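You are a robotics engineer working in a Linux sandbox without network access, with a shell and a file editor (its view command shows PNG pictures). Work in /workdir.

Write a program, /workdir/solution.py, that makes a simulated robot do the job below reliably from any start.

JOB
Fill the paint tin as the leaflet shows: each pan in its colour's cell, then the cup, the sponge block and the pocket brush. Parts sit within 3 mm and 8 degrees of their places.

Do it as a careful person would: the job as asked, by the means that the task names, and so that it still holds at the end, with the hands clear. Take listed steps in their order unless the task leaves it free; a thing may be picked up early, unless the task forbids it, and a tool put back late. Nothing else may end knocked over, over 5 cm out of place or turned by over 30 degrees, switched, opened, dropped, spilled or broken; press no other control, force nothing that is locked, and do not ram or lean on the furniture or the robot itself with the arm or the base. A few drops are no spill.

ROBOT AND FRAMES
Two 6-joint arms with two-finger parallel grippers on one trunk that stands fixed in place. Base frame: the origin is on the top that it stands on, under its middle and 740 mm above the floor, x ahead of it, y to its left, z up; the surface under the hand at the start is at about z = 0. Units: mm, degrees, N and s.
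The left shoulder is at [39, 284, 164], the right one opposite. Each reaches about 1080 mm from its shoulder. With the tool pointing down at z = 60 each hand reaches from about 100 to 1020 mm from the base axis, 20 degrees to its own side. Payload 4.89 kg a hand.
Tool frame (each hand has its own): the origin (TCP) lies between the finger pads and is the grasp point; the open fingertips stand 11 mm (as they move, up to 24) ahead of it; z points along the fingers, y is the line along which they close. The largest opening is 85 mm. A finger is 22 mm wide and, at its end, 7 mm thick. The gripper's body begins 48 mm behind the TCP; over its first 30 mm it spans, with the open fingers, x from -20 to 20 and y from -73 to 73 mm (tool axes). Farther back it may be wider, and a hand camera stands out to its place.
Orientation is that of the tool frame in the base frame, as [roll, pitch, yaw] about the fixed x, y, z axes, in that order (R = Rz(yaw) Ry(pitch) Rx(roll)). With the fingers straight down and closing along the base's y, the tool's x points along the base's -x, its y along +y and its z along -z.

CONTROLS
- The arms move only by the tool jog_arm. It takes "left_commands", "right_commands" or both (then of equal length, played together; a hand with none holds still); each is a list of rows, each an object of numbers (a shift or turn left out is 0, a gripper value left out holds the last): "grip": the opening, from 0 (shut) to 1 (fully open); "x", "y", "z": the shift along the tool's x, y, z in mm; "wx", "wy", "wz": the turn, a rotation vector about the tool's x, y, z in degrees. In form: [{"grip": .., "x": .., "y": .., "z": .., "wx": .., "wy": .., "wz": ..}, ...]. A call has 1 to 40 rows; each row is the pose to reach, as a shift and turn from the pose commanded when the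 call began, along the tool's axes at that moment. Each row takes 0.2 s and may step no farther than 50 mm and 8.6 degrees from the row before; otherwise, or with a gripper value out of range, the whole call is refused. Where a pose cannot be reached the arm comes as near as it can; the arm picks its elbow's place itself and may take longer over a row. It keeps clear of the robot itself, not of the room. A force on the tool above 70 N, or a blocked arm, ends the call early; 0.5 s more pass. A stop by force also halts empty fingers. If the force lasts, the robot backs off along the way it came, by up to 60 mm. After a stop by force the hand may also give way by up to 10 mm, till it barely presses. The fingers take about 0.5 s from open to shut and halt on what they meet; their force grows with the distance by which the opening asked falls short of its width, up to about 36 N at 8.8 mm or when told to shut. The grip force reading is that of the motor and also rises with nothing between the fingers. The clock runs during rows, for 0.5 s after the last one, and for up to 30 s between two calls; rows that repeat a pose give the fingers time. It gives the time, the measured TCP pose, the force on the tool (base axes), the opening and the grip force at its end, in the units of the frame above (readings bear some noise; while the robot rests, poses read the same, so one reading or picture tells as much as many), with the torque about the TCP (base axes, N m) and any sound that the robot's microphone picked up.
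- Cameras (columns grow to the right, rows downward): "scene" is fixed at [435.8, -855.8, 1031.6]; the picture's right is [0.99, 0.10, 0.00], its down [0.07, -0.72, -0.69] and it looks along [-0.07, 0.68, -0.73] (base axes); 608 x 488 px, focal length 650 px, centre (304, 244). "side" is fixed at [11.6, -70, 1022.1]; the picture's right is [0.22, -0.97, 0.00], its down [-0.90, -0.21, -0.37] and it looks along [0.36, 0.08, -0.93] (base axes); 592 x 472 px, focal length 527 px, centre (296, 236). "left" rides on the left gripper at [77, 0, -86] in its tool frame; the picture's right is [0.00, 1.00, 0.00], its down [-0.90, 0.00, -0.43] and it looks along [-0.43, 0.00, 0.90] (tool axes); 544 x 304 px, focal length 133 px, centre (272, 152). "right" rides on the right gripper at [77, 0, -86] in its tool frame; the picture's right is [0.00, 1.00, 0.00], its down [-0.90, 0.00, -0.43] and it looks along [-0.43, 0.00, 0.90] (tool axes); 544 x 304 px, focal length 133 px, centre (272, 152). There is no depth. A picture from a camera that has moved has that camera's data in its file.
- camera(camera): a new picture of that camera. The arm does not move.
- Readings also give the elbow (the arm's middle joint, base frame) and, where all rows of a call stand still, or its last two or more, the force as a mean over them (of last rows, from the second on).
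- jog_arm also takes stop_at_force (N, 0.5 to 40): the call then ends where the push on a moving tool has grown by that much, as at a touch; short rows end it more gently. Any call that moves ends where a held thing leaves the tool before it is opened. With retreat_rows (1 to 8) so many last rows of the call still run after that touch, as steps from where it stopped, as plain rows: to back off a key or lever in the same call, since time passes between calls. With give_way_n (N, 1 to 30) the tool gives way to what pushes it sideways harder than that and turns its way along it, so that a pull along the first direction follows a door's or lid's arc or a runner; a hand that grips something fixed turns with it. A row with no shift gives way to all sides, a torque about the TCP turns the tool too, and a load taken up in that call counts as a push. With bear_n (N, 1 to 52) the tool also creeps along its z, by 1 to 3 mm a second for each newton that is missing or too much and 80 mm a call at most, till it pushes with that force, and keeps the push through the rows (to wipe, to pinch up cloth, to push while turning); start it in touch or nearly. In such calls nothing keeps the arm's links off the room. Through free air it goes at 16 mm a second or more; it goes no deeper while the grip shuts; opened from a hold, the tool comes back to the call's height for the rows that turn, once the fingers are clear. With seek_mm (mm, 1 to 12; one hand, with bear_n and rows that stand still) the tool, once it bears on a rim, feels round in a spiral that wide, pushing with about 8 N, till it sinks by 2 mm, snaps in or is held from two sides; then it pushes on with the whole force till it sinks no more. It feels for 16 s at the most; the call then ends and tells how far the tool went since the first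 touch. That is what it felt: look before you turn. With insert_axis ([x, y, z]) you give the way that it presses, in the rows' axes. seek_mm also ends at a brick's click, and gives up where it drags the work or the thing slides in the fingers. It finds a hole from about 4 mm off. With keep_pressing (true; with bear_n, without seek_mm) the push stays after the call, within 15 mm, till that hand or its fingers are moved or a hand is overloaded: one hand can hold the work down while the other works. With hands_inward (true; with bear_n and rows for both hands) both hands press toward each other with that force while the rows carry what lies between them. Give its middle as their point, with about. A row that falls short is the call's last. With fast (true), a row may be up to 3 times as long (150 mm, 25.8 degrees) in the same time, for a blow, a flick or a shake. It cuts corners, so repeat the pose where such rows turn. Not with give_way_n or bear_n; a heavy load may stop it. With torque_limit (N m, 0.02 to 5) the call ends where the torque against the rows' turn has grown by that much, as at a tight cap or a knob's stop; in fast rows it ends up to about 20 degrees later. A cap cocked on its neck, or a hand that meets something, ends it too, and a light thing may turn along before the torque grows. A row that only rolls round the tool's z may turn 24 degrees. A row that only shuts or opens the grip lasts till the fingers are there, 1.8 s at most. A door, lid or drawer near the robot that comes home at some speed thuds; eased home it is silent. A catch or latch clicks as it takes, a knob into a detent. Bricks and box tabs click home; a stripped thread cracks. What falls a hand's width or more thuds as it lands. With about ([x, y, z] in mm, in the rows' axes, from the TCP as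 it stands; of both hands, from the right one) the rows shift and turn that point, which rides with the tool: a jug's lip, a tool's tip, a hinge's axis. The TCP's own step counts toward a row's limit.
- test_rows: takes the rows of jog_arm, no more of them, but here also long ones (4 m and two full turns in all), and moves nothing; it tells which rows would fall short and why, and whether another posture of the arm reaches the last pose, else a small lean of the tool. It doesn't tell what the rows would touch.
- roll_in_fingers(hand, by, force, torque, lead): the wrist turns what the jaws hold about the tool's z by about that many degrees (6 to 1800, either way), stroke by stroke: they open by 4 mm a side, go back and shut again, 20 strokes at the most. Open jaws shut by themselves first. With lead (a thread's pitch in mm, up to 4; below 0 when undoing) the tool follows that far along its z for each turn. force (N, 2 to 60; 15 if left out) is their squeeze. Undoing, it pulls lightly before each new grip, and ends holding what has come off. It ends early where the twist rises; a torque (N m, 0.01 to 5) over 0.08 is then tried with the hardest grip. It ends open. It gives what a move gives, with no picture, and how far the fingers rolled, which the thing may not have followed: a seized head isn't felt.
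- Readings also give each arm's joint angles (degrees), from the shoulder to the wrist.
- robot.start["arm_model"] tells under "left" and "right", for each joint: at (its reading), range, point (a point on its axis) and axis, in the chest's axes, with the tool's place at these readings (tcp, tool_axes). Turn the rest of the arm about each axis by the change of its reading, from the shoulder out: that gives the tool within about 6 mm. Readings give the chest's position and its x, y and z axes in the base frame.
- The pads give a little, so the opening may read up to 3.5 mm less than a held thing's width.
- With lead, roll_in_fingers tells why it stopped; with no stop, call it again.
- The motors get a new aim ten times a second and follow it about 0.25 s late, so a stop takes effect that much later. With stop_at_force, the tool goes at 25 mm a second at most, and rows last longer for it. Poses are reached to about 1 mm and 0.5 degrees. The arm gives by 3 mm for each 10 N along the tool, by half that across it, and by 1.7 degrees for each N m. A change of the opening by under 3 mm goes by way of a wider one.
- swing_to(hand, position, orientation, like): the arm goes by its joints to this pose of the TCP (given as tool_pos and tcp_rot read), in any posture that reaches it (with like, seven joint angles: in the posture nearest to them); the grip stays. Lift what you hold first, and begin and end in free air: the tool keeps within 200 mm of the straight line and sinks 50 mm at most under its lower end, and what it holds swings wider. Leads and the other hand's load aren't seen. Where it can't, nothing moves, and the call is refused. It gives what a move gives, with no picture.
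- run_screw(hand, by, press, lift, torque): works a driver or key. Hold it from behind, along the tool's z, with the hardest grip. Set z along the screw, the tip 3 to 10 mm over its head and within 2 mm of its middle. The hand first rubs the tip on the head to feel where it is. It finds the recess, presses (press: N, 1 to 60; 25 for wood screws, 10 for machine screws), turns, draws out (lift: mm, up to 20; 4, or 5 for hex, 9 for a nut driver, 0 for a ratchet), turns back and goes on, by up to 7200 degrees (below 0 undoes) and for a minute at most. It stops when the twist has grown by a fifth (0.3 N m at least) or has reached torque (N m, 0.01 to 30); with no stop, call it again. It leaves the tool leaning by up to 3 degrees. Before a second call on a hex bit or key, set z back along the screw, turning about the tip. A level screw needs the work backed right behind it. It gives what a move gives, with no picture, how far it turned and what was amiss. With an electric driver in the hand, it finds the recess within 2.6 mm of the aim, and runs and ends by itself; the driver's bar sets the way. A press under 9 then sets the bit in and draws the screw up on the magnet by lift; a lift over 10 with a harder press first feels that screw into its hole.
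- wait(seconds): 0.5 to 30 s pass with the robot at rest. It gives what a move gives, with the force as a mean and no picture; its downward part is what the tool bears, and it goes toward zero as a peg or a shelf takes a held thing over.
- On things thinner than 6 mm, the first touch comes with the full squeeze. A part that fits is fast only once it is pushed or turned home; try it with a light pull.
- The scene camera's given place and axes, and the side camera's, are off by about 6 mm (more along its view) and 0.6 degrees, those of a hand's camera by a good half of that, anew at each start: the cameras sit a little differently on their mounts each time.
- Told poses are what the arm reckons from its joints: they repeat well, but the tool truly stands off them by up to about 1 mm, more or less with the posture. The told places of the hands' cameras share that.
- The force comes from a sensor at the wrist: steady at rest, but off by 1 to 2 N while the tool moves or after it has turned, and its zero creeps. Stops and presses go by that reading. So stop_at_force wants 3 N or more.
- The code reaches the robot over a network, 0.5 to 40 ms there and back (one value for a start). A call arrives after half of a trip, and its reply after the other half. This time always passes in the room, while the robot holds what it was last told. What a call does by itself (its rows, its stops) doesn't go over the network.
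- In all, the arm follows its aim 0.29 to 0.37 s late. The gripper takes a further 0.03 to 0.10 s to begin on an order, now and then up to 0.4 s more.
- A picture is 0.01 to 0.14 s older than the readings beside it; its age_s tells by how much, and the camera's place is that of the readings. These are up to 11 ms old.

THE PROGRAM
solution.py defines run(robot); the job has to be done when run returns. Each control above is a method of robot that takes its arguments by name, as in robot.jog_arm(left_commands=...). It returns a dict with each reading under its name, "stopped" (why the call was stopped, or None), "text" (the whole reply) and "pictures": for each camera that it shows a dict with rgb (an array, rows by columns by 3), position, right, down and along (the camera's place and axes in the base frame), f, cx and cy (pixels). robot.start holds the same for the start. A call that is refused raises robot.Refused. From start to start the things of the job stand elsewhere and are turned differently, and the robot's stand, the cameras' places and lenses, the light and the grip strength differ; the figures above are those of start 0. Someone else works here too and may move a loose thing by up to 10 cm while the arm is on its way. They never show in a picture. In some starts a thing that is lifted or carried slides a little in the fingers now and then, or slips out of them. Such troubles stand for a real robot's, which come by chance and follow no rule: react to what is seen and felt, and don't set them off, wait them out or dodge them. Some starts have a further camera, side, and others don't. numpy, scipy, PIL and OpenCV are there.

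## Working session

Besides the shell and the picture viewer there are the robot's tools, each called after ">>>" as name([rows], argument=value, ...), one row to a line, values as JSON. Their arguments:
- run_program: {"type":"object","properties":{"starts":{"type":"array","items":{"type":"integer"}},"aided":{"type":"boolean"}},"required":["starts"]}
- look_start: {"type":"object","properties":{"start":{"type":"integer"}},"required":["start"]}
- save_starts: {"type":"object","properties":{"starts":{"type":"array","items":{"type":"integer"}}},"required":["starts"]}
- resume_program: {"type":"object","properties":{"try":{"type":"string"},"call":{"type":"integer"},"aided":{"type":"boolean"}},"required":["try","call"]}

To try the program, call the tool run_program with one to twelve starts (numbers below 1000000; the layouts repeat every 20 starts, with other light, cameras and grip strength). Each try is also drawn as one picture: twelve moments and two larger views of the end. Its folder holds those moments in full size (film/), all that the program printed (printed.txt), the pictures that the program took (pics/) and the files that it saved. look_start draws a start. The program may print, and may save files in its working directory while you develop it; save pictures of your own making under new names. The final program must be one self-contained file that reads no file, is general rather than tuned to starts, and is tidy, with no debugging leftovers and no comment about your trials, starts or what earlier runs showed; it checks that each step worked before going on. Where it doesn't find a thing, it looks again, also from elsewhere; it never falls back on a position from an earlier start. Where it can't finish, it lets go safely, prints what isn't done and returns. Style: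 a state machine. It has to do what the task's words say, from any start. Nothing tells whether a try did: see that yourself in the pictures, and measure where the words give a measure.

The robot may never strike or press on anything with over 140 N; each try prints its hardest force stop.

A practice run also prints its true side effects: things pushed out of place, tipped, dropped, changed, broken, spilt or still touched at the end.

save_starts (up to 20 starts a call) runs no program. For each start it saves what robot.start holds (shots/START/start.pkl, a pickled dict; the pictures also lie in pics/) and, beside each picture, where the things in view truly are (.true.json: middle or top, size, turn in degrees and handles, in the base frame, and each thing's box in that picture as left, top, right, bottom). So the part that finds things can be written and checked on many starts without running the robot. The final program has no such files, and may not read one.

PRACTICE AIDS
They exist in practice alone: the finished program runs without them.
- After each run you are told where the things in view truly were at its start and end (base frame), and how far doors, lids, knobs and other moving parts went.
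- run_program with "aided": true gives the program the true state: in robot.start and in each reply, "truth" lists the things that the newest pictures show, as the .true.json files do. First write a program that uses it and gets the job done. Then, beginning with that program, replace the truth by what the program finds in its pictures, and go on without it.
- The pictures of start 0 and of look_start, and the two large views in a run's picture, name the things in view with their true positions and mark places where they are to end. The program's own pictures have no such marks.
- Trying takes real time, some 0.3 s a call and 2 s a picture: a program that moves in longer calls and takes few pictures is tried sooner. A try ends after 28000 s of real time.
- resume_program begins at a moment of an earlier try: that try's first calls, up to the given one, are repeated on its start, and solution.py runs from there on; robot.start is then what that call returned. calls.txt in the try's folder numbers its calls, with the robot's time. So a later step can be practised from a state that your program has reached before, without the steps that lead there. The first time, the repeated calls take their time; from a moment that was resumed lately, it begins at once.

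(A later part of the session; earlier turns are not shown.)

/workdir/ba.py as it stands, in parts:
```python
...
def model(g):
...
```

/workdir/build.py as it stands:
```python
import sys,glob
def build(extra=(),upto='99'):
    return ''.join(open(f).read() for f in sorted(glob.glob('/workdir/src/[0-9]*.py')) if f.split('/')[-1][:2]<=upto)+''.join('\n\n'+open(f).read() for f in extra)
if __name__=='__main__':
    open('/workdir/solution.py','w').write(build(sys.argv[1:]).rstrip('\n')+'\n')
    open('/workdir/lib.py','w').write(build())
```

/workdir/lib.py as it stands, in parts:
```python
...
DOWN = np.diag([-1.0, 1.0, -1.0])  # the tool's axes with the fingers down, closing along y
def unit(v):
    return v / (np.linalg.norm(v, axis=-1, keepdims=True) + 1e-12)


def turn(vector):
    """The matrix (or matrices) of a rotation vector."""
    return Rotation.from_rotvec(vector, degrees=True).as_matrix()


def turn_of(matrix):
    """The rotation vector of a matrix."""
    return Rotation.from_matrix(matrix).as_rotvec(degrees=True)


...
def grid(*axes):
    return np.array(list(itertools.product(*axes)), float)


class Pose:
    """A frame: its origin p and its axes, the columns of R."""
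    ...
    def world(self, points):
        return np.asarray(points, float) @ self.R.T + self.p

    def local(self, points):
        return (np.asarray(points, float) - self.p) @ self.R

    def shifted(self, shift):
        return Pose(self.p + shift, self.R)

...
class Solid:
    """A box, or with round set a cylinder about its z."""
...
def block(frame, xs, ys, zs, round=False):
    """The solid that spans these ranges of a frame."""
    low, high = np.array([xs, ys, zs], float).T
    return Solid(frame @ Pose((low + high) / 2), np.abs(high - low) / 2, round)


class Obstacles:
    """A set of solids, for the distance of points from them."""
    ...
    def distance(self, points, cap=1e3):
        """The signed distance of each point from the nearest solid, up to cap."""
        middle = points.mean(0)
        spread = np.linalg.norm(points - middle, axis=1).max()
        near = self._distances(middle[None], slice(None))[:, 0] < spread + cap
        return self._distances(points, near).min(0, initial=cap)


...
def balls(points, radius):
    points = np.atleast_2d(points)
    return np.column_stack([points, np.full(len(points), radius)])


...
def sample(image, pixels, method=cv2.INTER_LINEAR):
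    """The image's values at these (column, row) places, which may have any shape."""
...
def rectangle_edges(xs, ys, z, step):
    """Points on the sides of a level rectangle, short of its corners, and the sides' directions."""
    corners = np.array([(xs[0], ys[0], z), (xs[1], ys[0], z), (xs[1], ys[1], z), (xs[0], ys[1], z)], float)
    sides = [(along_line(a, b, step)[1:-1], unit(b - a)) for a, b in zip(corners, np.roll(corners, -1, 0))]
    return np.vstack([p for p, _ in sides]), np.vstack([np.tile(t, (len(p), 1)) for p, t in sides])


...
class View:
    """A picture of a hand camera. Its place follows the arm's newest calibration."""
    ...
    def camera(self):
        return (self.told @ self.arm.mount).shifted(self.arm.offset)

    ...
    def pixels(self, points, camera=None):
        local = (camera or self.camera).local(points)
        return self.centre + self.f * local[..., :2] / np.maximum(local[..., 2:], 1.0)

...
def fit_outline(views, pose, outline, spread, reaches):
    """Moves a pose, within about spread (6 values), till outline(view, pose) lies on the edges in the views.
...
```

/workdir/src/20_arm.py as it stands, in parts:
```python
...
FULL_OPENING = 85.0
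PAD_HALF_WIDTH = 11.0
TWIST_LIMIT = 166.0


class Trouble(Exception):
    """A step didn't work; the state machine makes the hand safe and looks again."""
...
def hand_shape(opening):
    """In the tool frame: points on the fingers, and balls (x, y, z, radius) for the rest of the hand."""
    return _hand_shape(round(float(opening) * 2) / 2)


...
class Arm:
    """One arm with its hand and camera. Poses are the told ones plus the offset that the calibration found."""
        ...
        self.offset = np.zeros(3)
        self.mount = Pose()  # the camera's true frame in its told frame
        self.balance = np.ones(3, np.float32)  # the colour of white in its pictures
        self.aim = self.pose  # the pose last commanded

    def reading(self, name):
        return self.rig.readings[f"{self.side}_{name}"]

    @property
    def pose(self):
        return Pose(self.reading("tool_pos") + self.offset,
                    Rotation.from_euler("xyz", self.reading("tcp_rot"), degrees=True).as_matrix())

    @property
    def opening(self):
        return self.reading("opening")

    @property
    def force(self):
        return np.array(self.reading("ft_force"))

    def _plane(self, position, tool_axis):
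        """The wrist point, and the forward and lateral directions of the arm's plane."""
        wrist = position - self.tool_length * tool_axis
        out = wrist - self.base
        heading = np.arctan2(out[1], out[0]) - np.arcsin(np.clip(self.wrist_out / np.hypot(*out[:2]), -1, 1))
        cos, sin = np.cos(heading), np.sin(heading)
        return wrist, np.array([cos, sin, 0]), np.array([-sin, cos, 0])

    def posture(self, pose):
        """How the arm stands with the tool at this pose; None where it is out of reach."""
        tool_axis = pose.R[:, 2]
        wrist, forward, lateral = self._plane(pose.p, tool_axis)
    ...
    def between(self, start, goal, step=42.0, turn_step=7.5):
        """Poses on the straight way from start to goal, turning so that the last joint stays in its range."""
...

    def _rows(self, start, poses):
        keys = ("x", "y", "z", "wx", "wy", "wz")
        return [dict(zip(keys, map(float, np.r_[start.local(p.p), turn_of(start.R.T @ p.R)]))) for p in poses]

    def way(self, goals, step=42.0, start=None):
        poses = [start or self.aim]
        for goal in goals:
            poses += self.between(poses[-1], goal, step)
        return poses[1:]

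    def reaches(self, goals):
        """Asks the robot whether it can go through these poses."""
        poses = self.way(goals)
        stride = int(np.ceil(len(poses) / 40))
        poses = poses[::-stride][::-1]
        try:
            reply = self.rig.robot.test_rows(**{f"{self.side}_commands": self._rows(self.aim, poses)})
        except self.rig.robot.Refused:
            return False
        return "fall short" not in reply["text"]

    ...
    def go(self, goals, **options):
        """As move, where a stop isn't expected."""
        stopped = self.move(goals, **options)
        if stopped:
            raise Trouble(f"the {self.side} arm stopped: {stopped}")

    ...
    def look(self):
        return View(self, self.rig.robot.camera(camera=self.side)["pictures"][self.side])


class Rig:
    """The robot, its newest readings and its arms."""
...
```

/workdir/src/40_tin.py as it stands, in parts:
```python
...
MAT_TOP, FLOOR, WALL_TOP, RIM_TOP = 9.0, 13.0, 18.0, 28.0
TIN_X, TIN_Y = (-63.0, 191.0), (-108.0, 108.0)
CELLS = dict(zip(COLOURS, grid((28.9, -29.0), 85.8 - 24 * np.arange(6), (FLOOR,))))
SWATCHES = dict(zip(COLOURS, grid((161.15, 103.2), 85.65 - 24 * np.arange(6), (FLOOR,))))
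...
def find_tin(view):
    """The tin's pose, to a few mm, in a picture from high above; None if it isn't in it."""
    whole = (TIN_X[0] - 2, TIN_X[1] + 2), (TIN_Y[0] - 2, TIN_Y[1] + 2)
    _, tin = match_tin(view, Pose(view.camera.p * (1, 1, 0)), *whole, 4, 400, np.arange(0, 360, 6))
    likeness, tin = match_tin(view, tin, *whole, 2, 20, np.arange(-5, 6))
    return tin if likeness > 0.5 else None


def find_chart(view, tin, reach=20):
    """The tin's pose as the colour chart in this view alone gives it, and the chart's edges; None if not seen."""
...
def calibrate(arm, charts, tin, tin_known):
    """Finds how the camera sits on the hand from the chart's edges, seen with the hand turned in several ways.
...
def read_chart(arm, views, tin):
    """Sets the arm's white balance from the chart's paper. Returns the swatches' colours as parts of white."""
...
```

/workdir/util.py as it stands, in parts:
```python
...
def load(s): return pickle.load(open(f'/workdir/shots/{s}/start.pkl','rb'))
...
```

View /workdir/v/a.png

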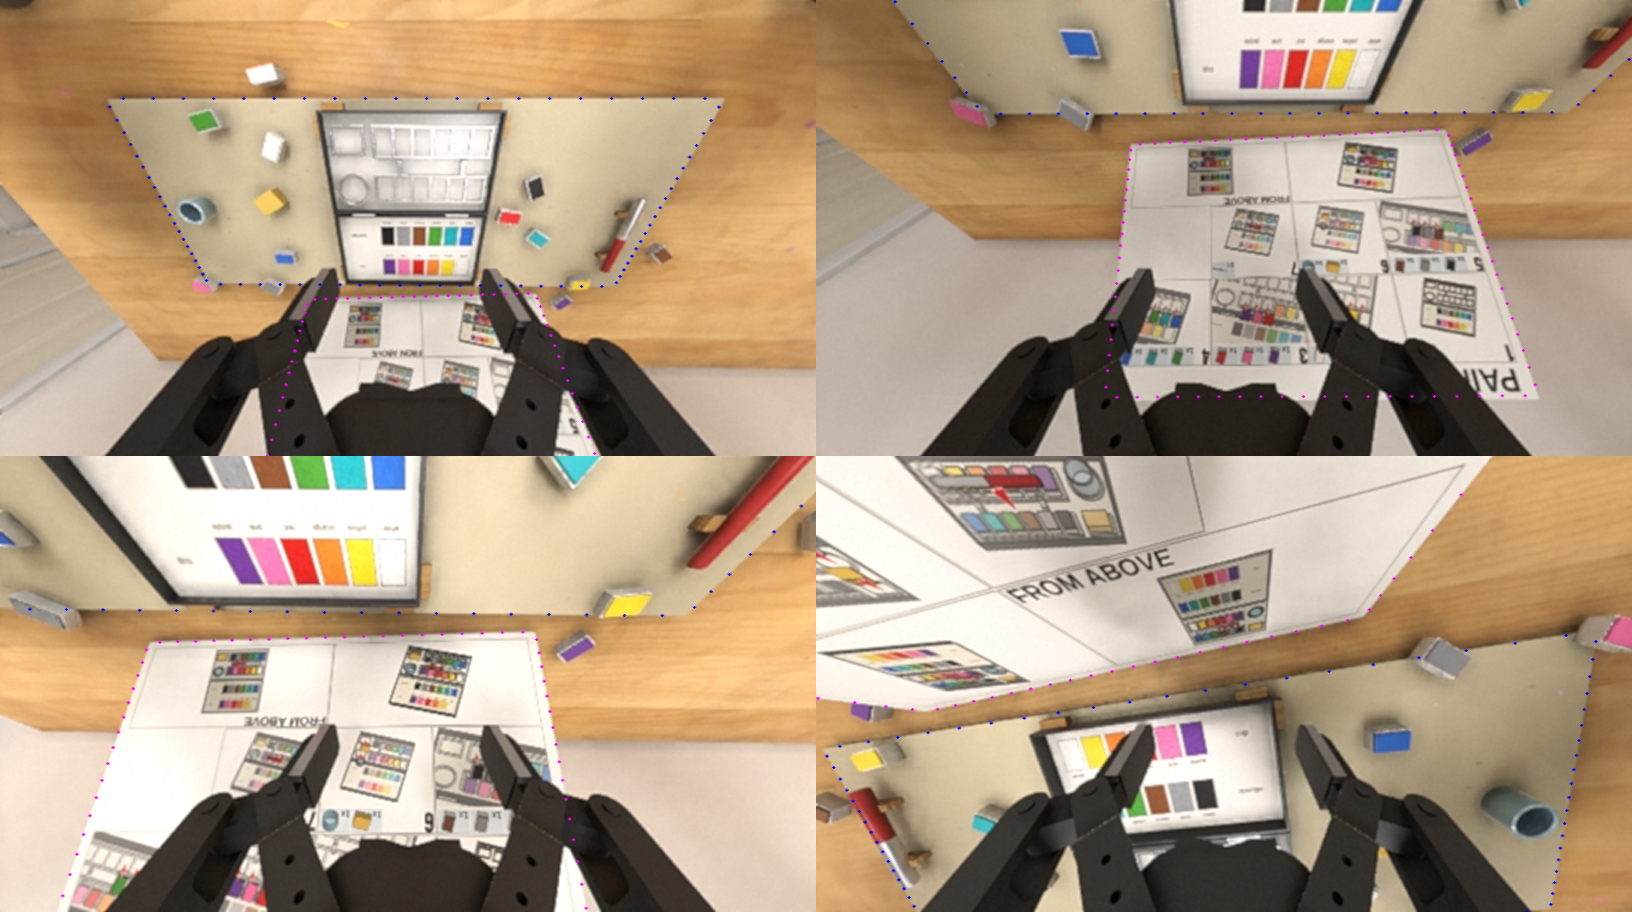

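```bash
cd /workdir && cat >> src/40_tin.py <<'EOF'
def tin_solids(tin):
    """The tin's floor and rim, the cells' walls and the brush's cradles."""
    solids = [block(tin, TIN_X, TIN_Y, (0, FLOOR)), block(tin, (-48, 48), (-47, 100), (0, WALL_TOP)),
              block(tin, (-48, -13), (-100, -57), (0, WALL_TOP)),
              block(tin, (10, 52.8), (-99.6, -56.8), (0, WALL_TOP + 1), round=True)]
    solids += [block(tin, xs, TIN_Y, (0, RIM_TOP)) for xs in ((-63, -60), (60, 68), (188, 191))]
    solids += [block(tin, TIN_X, ys, (0, RIM_TOP)) for ys in ((-108, -105), (105, 108))]
    for y in CRADLES:
        solids.append(block(tin, (-6.5, 6.5), (y - 3, y + 3), (0, 22)))
        solids += [block(tin, xs, (y - 3, y + 3), (0, RIM_TOP)) for xs in ((-9.5, -6.5), (6.5, 9.5))]
    for side in (-1, 1):
        solids += [block(tin, xs, (side * 68, side * 98), (0, 22)) for xs in ((-73, -63), (191, 201))]
        solids += [block(tin, xs, (side * 108, side * 118), (0, 22)) for xs in ((-53, -23), (151, 181))]
    return solids


# ---------------------------------------------------------------------------------------------------------------------
# The leaflet, in its own frame: the origin is on the table under the middle of its foot, and it leans back along x
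# ---------------------------------------------------------------------------------------------------------------------

SHEET = Pose((0, 0, 4.75), turn(-60 * Y))
SHEET_X, SHEET_Y = (0.0, 297.0), (-210.0, 210.0)


def sheet_edges(view, leaflet):
    points, directions = rectangle_edges(SHEET_X, SHEET_Y, 0, 12)
    return SHEET.world(points), directions @ SHEET.R.T


def find_leaflet(view, tin):
    """The leaflet's pose, to about a cm, in a picture from high above; None if it isn't in it."""
    paper = view.rgb.min(2) / (view.rgb.max(2) + 1)
    paper = cv2.GaussianBlur(np.minimum(paper, 0.85) * (view.rgb.max(2) > 90), (0, 0), 1)

    def border(inset):
        return SHEET.world(np.vstack([grid((inset,), np.linspace(-200, 200, 16), (0,)),
                                      grid(np.linspace(15, 120, 6), (inset - 210, 210 - inset), (0,))]))

    places = tin.world(grid(np.arange(200, 440, 6), np.arange(-240, 241, 6), (0,)))
    best = 0.12, None
    for yaw in np.arange(-20, 21, 2):
        axes = turn(yaw * Z) @ tin.R
        inside, outside = (view.pixels(places[:, None] + border(inset) @ axes.T) for inset in (6, -7))
        shown = (sample(view.free, inside) > 0.99) & (sample(view.free, outside) > 0.99)
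        contrast = ((sample(paper, inside) - sample(paper, outside)) * shown).sum(1) / np.maximum(shown.sum(1), 20)
        if contrast.max() > best[0]:
            best = contrast.max(), Pose(places[contrast.argmax()], axes)
    return best[1] and refit_leaflet([view], best[1])


def refit_leaflet(views, leaflet):
    return fit_outline(views, leaflet, sheet_edges, (10, 10, 0.01, 0.01, 0.01, 2), (4, 3, 2, 1.5))[0]


def leaflet_solids(leaflet):
    """The sheet and its stand."""
    return [block(leaflet @ SHEET, SHEET_X, SHEET_Y, (-6, 1)), block(leaflet, (0, 195), SHEET_Y, (0, 10))]


EOF
python3 - <<'EOF'
s=open('/workdir/src/40_tin.py').read()
s=s.replace('''CELLS = dict(''','''MAT_X, MAT_Y = (-75.5, 203.5), (-358.5, 358.5)
CRADLES = (-14.0, 66.0)
CELLS = dict(''')
open('/workdir/src/40_tin.py','w').write(s)
EOF
cat > src/50_shapes.py <<'EOF'
# ---------------------------------------------------------------------------------------------------------------------
# The parts' shapes. A part's z is up when it stands upright; the brush's z points to its red end.
# ---------------------------------------------------------------------------------------------------------------------

@dataclass(frozen=True)
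class Kind:
    name: str
    size: tuple
    round: bool = False

    @property
    def half(self):
        return np.array(self.size) / 2

    def extent(self, directions):
        """How far it reaches from its middle in these directions, given in its own frame."""
        reach = np.abs(directions) * self.half
        return np.linalg.norm(reach[..., :2], axis=-1) + reach[..., 2] if self.round else reach.sum(-1)

    @functools.cached_property
    def skin(self):
        """Points all over its surface."""
        if self.round:
            around = np.radians(np.arange(0, 360, 22.5))
            return np.array([(self.half[0] * np.cos(a), self.half[0] * np.sin(a), z) for a in around
                             for z in np.linspace(-1, 1, int(self.size[2] / 10) + 1) * self.half[2]])
        points = grid(*[np.linspace(-1, 1, 4)] * 3)
        return points[np.abs(points).max(1) == 1] * self.half


PAN = Kind("pan", (19, 30, 15))
SPONGE = Kind("sponge block", (34, 26, 18))
CUP = Kind("cup", (34, 34, 22), round=True)
BRUSH = Kind("brush", (12, 12, 120), round=True)


@dataclass(eq=False)
class Part:
    kind: Kind
    pose: Pose

    @property
    def solid(self):
        return Solid(self.pose, self.kind.half, self.kind.round)


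EOF
cat > src/60_room.py <<'EOF'
# ---------------------------------------------------------------------------------------------------------------------
# What stands on the table, and the ways between it
# ---------------------------------------------------------------------------------------------------------------------

AMPLE = 8.0  # a clearance that needs no more care


def ball_gap(a, b):
    return (np.linalg.norm(a[:, None, :3] - b[None, :, :3], axis=2) - a[:, None, 3] - b[None, :, 3]).min()


def placed_balls(pose, local):
    return np.column_stack([pose.world(local[:, :3]), local[:, 3]])


class Room:
    """All that is known about the table."""

    def __init__(self):
        self.tin = self.leaflet = None
        self.rests = []  # the blocks on which the brush lay
        self.parts = []

    def ground(self, points):
        """The height of the table, the mat or the tin's floor under these points."""
        x, y, _ = np.moveaxis(self.tin.local(points), -1, 0)
        on_mat, in_tin = ((xs[0] < x) & (x < xs[1]) & (ys[0] < y) & (y < ys[1])
                          for xs, ys in ((MAT_X, MAT_Y), (TIN_X, TIN_Y)))
        return np.where(in_tin, FLOOR, MAT_TOP * on_mat)

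    def furniture(self):
        """The table, the robot's mast, the leaflet and the wall behind it."""
        solids = [block(Pose(), (-2000, 2000), (-2000, 2000), (-100, 0)),
                  block(Pose(), (-60, 60), (-60, 60), (0, 1100), round=True)]
        if self.leaflet:
            wall = self.leaflet.p[0] + 200
            solids += leaflet_solids(self.leaflet) + [block(Pose(), (wall, wall + 100), (-2000, 2000), (0, 2000))]
        return solids

    def fixtures(self):
        return [block(self.tin, MAT_X, MAT_Y, (-10, MAT_TOP))] + tin_solids(self.tin) + self.rests if self.tin else []

    def solids(self, without=None):
        return self.furniture() + self.fixtures() + [part.solid for part in self.parts if part is not without]


class Space:
    """The room that one arm has, with the other one at a given pose and, if so, one part left out."""

    def __init__(self, room, arm, without=None, other_at=None):
        self.arm = arm
        self.all, self.furniture = Obstacles(room.solids(without)), Obstacles(room.furniture())
        other = arm.rig.other(arm)
        pose = other_at or other.pose
        posture = other.posture(pose)
        self.other = placed_balls(pose, np.vstack([hand_shape(FULL_OPENING)[1], balls((0, 0, 0), 55)]))
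        if posture:
            self.other = np.vstack([self.other, posture.wrist, posture.links, posture.stand])

    def fingers(self, pose, opening):
        return self.all.distance(pose.world(hand_shape(opening)[0]), AMPLE).min()

    def body(self, pose, opening):
        """The clearance of the arm and the hand behind the fingers, less an allowance for their rough model."""
        posture = self.arm.posture(pose)
        if posture is None or abs(posture.twist) > TWIST_LIMIT:
            return -np.inf
        hand = placed_balls(pose, hand_shape(opening)[1])
        limbs = np.vstack([posture.wrist, posture.links[3:]])
        front = np.vstack([hand, posture.wrist, placed_balls(pose, balls((0, 0, 0), 45))])
        return min((self.all.distance(hand[:, :3], 60) - hand[:, 3]).min() - 2,
                   (self.furniture.distance(limbs[:, :3], 90) - limbs[:, 3]).min() - 15,
                   ball_gap(front, np.vstack([posture.stand, posture.links[:7]])) - 8,
                   ball_gap(hand, posture.links[10:]) - 2,
                   ball_gap(np.vstack([front, limbs]), self.other) - 10, AMPLE)

    def clearance(self, pose, opening, load=None):
        """Of the whole arm; load is a held part's skin in the tool frame."""
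        gap = min(self.body(pose, opening), self.fingers(pose, opening))
        return gap if load is None else min(gap, self.all.distance(pose.world(load), AMPLE).min())

    def ways(self, goal, opening, load=None):
        """Clear ways from where the arm is to the goal, the low and short ones first."""
        start = self.arm.aim
        need = min(self.clearance(start, opening, load), self.clearance(goal, opening, load), AMPLE - 1) - 1

        def raised(pose, height):
            return pose.shifted(max(height - pose.p[2], 0) * Z)

        halfway = self.arm.between(start, goal, step=np.linalg.norm(goal.p - start.p) / 1.5 + 1, turn_step=360)[0]
        outward = unit((halfway.p - self.arm.base) * (1, 1, 0))
        detours = [None, -80 * X, 100 * outward, 100 * X, -160 * X, 220 * outward]
        low = min(start.p[2], goal.p[2])
        for detour, lift in itertools.product(detours, (0, 15, 40, 80, 140, 220, 300)):
            middle = [] if detour is None else [raised(halfway.shifted(detour), low + lift)]
            for way in ([raised(start, low + lift), *middle, raised(goal, low + lift), goal], [*middle, goal]):
                way = [p for p, before in zip(way, [start] + way) if max(before.gap(p)) > 1e-6] or [goal]
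                if all(self.clearance(pose, opening, load) >= need for pose in self.arm.way(way, step=14)):
                    yield way

    def travel(self, goal, opening=None, load=None, **options):
        """Takes the arm to the goal; the fingers go to the opening on the way."""
        widths = self.arm.opening if opening is None else max(opening, self.arm.opening)
        for way in itertools.islice(self.ways(goal, widths, load), 12):
            if self.arm.reaches(way):
                return self.arm.go(way, opening=opening, **options)
        raise Trouble(f"no clear way for the {self.arm.side} arm")

    def viewpoints(self, eye, target, opening):
        """Clear poses that put the camera at eye with the target well in its picture, the easiest first."""
        poses = []
        for lean, yaw in itertools.product((0, 20, -20, 40), np.arange(0, 360, 30)):
            axes = turn(yaw * Z) @ self.arm.level @ turn(-lean * Y)
            ahead, aside, down = axes.T @ (target - eye) * (-1, 1, 1)
            if -15 < np.degrees(np.arctan2(ahead, down)) < 32 and abs(aside) < 1.1 * down:
                pose = Pose(eye - axes @ CAMERA_IN_TOOL, axes)
                posture = self.arm.posture(pose)
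                if posture:
                    poses.append((abs(posture.twist - self.arm.twist) + 8 * abs(lean), pose))
        for _, pose in sorted(poses, key=lambda entry: entry[0]):
            if self.clearance(pose, opening) >= AMPLE - 1:
                yield pose


EOF
python3 - <<'EOF'
s=open('/workdir/src/20_arm.py').read()
s=s.replace('''TWIST_LIMIT = 166.0
''','''TWIST_LIMIT = 166.0
CAMERA_IN_TOOL = np.array([77.0, 0.0, -86.0])
''')
s=s.replace('''    def _plane(self''','''    @property
    def twist(self):
        posture = self.posture(self.aim)
        return posture.twist if posture else 0.0

    @property
    def level(self):
        """The tool's axes as they are, but with the fingers straight down."""
        y = self.aim.R[:, 1]
        return turn(np.degrees(np.arctan2(-y[0], y[1])) * Z) @ DOWN

    @property
    def park(self):
        """A pose high over its own side, from which it is out of the other arm's way."""
        return Pose((self.base[0] + 440, self.base[1] + self.wrist_out - 30 + self.sign * 20, 400), DOWN)

    def _plane(self''')
open('/workdir/src/20_arm.py','w').write(s)
EOF
mkdir -p dev && cat > dev/log.py <<'EOF'
import pickle, time, traceback
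LOG = []
TAG = [""]
def _look(self):
    reply = self.rig.robot.camera(camera=self.side)
    pic = dict(reply["pictures"][self.side])
    LOG.append(dict(tag=TAG[0], cam=self.side, pic=pic, read={k: v for k, v in self.rig.readings.items() if k not in ("pictures", "truth", "arm_model")},
                    truth=reply.get("truth"), mount=(self.mount.p, self.mount.R), offset=self.offset.copy(), balance=self.balance.copy()))
    view = View(self, pic)
    view.index = len(LOG) - 1
    return view
Arm.look = _look
def dump(**extra):
    pickle.dump(dict(log=LOG, **extra), open("log.pkl", "wb"))
EOF
cat > dev/collect.py <<'EOF'
def look_from(room, arm, eye, target, opening=85):
    space = Space(room, arm)
    for pose in itertools.islice(space.viewpoints(np.array(eye, float), np.array(target, float), opening), 3):
        try:
            space.travel(pose, opening, settle=1)
            return arm.look()
        except Trouble as t:
            print("   trouble", t, pose.p.round(), turn_of(pose.R @ DOWN).round())
    print("   no view", TAG[0], arm.side, np.round(eye))
def run(robot):
    rig, room = Rig(robot), Room()
    t0 = time.process_time()
    try:
        for arm in rig.arms:
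            arm.go([arm.aim.shifted((400 - arm.aim.p[2]) * Z), arm.park], opening=85)
        arm = rig.right
        TAG[0] = "lookout"
        arm.go([Pose((450, -40, 330), DOWN)], settle=1)
        view = arm.look()
        room.tin = find_tin(view)
        room.leaflet = find_leaflet(view, room.tin)
        print("tin", room.tin.p.round(1), turn_of(room.tin.R).round(1), "leaflet", room.leaflet.p.round(1), turn_of(room.leaflet.R).round(1))
        truth = {t["name"]: t for t in (LOG[-1]["truth"] or [])}
        truth.update({t["name"]: t for t in robot.start["truth"]})
        for arm in (rig.right, rig.left):
            TAG[0] = "cal"
            charts = []
            for place, yaw in (((118, 26, 62), 0), ((85, -10, 62), 90), ((70, 26, 62), 140 if arm.sign > 0 else 165), ((85, 0, 62), -90)):
                cands = [room.tin @ Pose(place, turn(a * Z) @ DOWN) for a in ((yaw,) if abs(yaw) < 100 else (180, 160, -160, 140, -140))]
                pose = next(p for p in cands if abs(arm.posture(p).twist) < 160)
                Space(room, arm).travel(pose, 85, settle=2)
                found = find_chart(arm.look(), room.tin)
                if found: charts.append(found[1])
                else: print("no chart", arm.side, yaw)
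            room.tin = calibrate(arm, charts, room.tin, arm is rig.left)
            arm.aim = arm.pose
            palette = read_chart(arm, [c.view for c in charts], room.tin)
            print(arm.side, room.tin.p.round(2), turn_of(room.tin.R).round(2), arm.mount.p.round(2), turn_of(arm.mount.R).round(2), arm.offset.round(2))
            TAG[0] = "survey"
            views = []
            for x, y in ((70, 30), (175, 190), (65, 190), (-45, 190), (-45, 370), (65, 370), (175, 370)):
                eye = room.tin.world((x, arm.sign * y, 215))
                views.append(look_from(room, arm, eye, eye * (1, 1, 0) + 25 * X))
            room.leaflet = refit_leaflet([v for v in views if v], room.leaflet)
            mine = [t for t in truth.values() if t["name"] != "leaflet" and (t["centre"][1] - room.tin.p[1]) * arm.sign > 0]
            mine = sorted(mine, key=lambda t: -(t["tilt"] > 5) - ("pan" not in t["name"]) * 0.6 - any(c in t["name"] for c in ("white", "grey")) * 0.7)[:4]
            for t in mine:
                TAG[0] = "close:" + t["name"]
                c = np.array(t["centre"])
                for a in (180, 50, -70):
                    look_from(room, arm, c * (1, 1, 0) + turn(a * Z) @ (70 * X) + 160 * Z, c, 50)
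            Space(room, arm).travel(arm.park, 85)
        print("leaflet", room.leaflet.world((96, 0, 0)).round(1), turn_of(room.leaflet.R).round(1), truth["leaflet"]["centre"], truth["leaflet"]["yaw"])
    except Exception:
        print(traceback.format_exc())
    print("cpu", time.process_time() - t0, "time", rig.readings["time_s"])
    dump(tin=(room.tin.p, room.tin.R), leaflet=(room.leaflet.p, room.leaflet.R))
EOF
python3 build.py dev/log.py dev/collect.py && python3 -c "import solution"
```

```text
(no output)
```

>>> run_program(starts=[0], aided=true)

```text
start 0: the program ran to its end; ended at 18 s after 25 calls; force stops 0; side effects: none; picture: runs/007_start0/film.png
truly, at the start (base frame, mm): white paint pan middle [509.0, -286.0, 12.0], turned 124.0 degrees; yellow paint pan middle [481.0, 400.0, 17.0], turned 124.0 degrees; orange paint pan middle [427.0, -333.0, 10.0], turned -53.0 degrees; red paint pan middle [528.0, 323.0, 8.0], turned -120.0 degrees; pink paint pan middle [412.0, -168.0, 17.0], turned -114.0 degrees; purple paint pan middle [392.0, 308.0, 17.0], turned 130.0 degrees; blue paint pan middle [481.0, -177.0, 17.0], turned 39.0 degrees; teal paint pan middle [246.0, 286.0, 17.0], turned -135.0 degrees; green paint pan middle [350.0, -127.0, 17.0], turned -19.0 degrees; brown paint pan middle [426.0, 433.0, 10.0], turned 105.0 degrees; grey paint pan middle [209.0, -204.0, 14.0], turned 91.0 degrees; black paint pan middle [209.0, 186.0, 14.0], turned 119.0 degrees; small water cup middle [307.0, -302.0, 20.0], turned 172.0 degrees; sponge block middle [455.0, -235.0, 18.0], turned 97.0 degrees; pocket brush middle [390.0, 359.0, 23.0], turned 90.0 degrees; leaflet middle [628.0, 32.0, 133.0], turned -90.0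 degrees
truly, at the end (base frame, mm): white paint pan middle [509.0, -286.0, 12.0], turned 124.0 degrees; yellow paint pan middle [481.0, 400.0, 17.0], turned 124.0 degrees; orange paint pan middle [427.0, -333.0, 10.0], turned -53.0 degrees; red paint pan middle [528.0, 323.0, 8.0], turned -120.0 degrees; pink paint pan middle [412.0, -168.0, 17.0], turned -114.0 degrees; purple paint pan middle [392.0, 308.0, 17.0], turned 130.0 degrees; blue paint pan middle [481.0, -177.0, 17.0], turned 39.0 degrees; teal paint pan middle [246.0, 286.0, 17.0], turned -135.0 degrees; green paint pan middle [350.0, -127.0, 17.0], turned -19.0 degrees; brown paint pan middle [426.0, 433.0, 10.0], turned 105.0 degrees; grey paint pan middle [209.0, -204.0, 14.0], turned 91.0 degrees; black paint pan middle [209.0, 186.0, 14.0], turned 119.0 degrees; small water cup middle [307.0, -302.0, 20.0], turned 172.0 degrees; sponge block middle [455.0, -235.0, 18.0], turned 97.0 degrees; pocket brush middle [390.0, 359.0, 23.0], turned 90.0 degrees; cream work board middle [355.0, 50.0, 11.0], turned -90.0 degrees
truly, parts that move: paint tin lid turns from 0 (shut) to 180 (open) degrees: 180 at the start, 180 to 180 on the way, 180 at the end
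tin [293.9  53.    0. ] [0. 0. 0.] leaflet [534.1  35.1  -0. ] [-0.  0.  0.]
Traceback (most recent call last):
  File "solution.py", line 888, in run
    Space(room, arm).travel(pose, 85, settle=2)
    ~~~~~~~~~~~~~~~~~~~~~~~^^^^^^^^^^^^^^^^^^^^
  File "solution.py", line 822, in travel
    raise Trouble(f"no clear way for the {self.arm.side} arm")
<run_path>.Trouble: no clear way for the right arm

cpu 1.892706072 time 17.1
```

```bash
cd /workdir && cut -c1-260 runs/007_start0/calls.txt; wc -l solution.py; python3 -c "
import pickle
L=pickle.load(open('runs/007_start0/log.pkl','rb'))['log']
for e in L: print(e['tag'],e['read']['right_tool_pos'],e['read']['right_tcp_rot'],e['read']['right_joint angles'])
"
```

```text
1 1.6 s jog_arm
2 3.6 s jog_arm
3 6.0 s jog_arm
4 6.1 s camera
5 7.0 s test_rows
6 9.7 s jog_arm
7 9.7 s camera
8 9.8 s test_rows
9 13.4 s jog_arm
10 13.4 s camera
11 13.5 s test_rows
12 17.1 s jog_arm
13 17.2 s camera
14 17.3 s test_rows
15 17.4 s test_rows
16 17.5 s test_rows
17 17.6 s test_rows
18 17.6 s test_rows
19 17.7 s test_rows
20 17.8 s test_rows
21 17.9 s test_rows
22 18.0 s test_rows
23 18.1 s test_rows
24 18.2 s test_rows
25 18.3 s test_rows
914 solution.py
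lookout [450.3, -39.6, 329.8] [-180.0, -0.3, -179.8] [29.9, 5.1, 0.0, 87.2, 92.0, 89.8, 29.8]
cal [412.2, 78.7, 62.1] [180.0, 0.1, -179.9] [42.1, 26.1, 0.0, 102.0, 128.1, 90.1, 42.0]
cal [379.3, 42.7, 62.0] [-179.9, 0.2, -90.2] [41.6, 20.7, 0.0, 110.5, 131.4, 89.9, -48.2]
cal [363.6, 78.9, 61.8] [179.8, 0.0, -0.1] [45.4, 23.2, 0.0, 106.5, 129.6, 90.1, -134.4]
```

```bash
cd /workdir && python3 - <<'EOF'
s=open('/workdir/src/20_arm.py').read()
old=s[s.index("    def _rows(self"):s.index("    def way(self")]
new='''    def _rows(self, poses):
        rows, before = [], np.zeros(3)
        for pose in poses:
            turned = turn_of(self.aim.R.T @ pose.R)
            before = min(turned, turned - 360 * unit(turned), key=lambda w: np.linalg.norm(w - before))
            rows.append(dict(zip(("x", "y", "z", "wx", "wy", "wz"), np.r_[self.aim.local(pose.p), before].tolist())))
        return rows

'''
s=s.replace(old,new).replace("self._rows(self.aim, poses","self._rows(poses")
open('/workdir/src/20_arm.py','w').write(s)
s=open('/workdir/dev/collect.py').read()
old=s[s.index("            for place, yaw in"):s.index("                Space(room, arm).travel(pose, 85, settle=2)")]
new='''            poses = []
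            for place, yaws in (((118, 26, 62), (0,)), ((85, -10, 62), (90, 70, 110)), ((70, 26, 62), (180, 160, -160)), ((85, 0, 62), (-90, -70, -110))):
                poses.append(next(p for p in [room.tin @ Pose(place, turn(a * Z) @ DOWN) for a in yaws] if abs(arm.posture(p).twist) < 160))
            for pose in sorted(poses, key=lambda p: arm.posture(p).twist):
'''
s=s.replace(old,new).replace('print("no chart", arm.side, yaw)','print("no chart", arm.side)')
s+='''
_reaches = Arm.reaches
def reaches(self, goals):
    ok = _reaches(self, goals)
    if not ok:
        poses = self.way(goals)
        poses = poses[::-int(np.ceil(len(poses) / 40))][::-1]
        try: txt = self.rig.robot.test_rows(**{f"{self.side}_commands": self._rows(poses)})["text"]
        except Exception as e: txt = str(e)
        print("   unreachable", self.side, goals[-1].p.round(), turn_of(goals[-1].R @ DOWN).round(), len(poses), txt[:200])
    return ok
Arm.reaches = reaches
'''
open('/workdir/dev/collect.py','w').write(s)
EOF
python3 build.py dev/log.py dev/collect.py && python3 -c "import solution"
```

```text
(no output)
```

>>> run_program(starts=[0], aided=true)

```text
start 0: the program ran to its end; ended at 125 s after 147 calls; force stops 0; side effects: none; picture: runs/008_start0/film.png
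truly, at the start (base frame, mm): white paint pan middle [509.0, -286.0, 12.0], turned 124.0 degrees; yellow paint pan middle [481.0, 400.0, 17.0], turned 124.0 degrees; orange paint pan middle [427.0, -333.0, 10.0], turned -53.0 degrees; red paint pan middle [528.0, 323.0, 8.0], turned -120.0 degrees; pink paint pan middle [412.0, -168.0, 17.0], turned -114.0 degrees; purple paint pan middle [392.0, 308.0, 17.0], turned 130.0 degrees; blue paint pan middle [481.0, -177.0, 17.0], turned 39.0 degrees; teal paint pan middle [246.0, 286.0, 17.0], turned -135.0 degrees; green paint pan middle [350.0, -127.0, 17.0], turned -19.0 degrees; brown paint pan middle [426.0, 433.0, 10.0], turned 105.0 degrees; grey paint pan middle [209.0, -204.0, 14.0], turned 91.0 degrees; black paint pan middle [209.0, 186.0, 14.0], turned 119.0 degrees; small water cup middle [307.0, -302.0, 20.0], turned 172.0 degrees; sponge block middle [455.0, -235.0, 18.0], turned 97.0 degrees; pocket brush middle [390.0, 359.0, 23.0], turned 90.0 degrees; leaflet middle [628.0, 32.0, 133.0], turned -90.0 degrees
truly, at the end (base frame, mm): white paint pan middle [509.0, -286.0, 12.0], turned 124.0 degrees; yellow paint pan middle [481.0, 400.0, 17.0], turned 124.0 degrees; orange paint pan middle [427.0, -333.0, 10.0], turned -53.0 degrees; red paint pan middle [528.0, 323.0, 8.0], turned -120.0 degrees; pink paint pan middle [412.0, -168.0, 17.0], turned -114.0 degrees; purple paint pan middle [392.0, 308.0, 17.0], turned 130.0 degrees; blue paint pan middle [481.0, -177.0, 17.0], turned 39.0 degrees; teal paint pan middle [246.0, 286.0, 17.0], turned -135.0 degrees; green paint pan middle [350.0, -127.0, 17.0], turned -19.0 degrees; brown paint pan middle [426.0, 433.0, 10.0], turned 105.0 degrees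; grey paint pan middle [209.0, -204.0, 14.0], turned 91.0 degrees; black paint pan middle [209.0, 186.0, 14.0], turned 119.0 degrees; small water cup middle [307.0, -302.0, 20.0], turned 172.0 degrees; sponge block middle [455.0, -235.0, 18.0], turned 97.0 degrees; pocket brush middle [390.0, 359.0, 23.0], turned 90.0 degrees; leaflet middle [628.0, 32.0, 133.0], turned -90.0 degrees
truly, parts that move: paint tin lid turns from 0 (shut) to 180 (open) degrees: 180 at the start, 180 to 180 on the way, 180 at the end
tin [295.5  53.5   0. ] [0. 0. 0.] leaflet [533.2  32.9  -0. ] [-0.   0.   0.4]
right [290.59  51.33   0.  ] [ 0.    0.   -0.08] [-2.21  1.19 -4.23] [ 0.21 -0.12 -0.16] [0. 0. 0.]
left [290.59  51.33   0.  ] [ 0.    0.   -0.08] [-0.53 -1.   -2.68] [-0.4   0.13  0.28] [-0.42  1.76  0.  ]
leaflet [627.5  33.7  -0. ] [0.  0.  0.5] [628.0, 32.0, 133.0] -90.0
cpu 3.682354837 time 124.8
```

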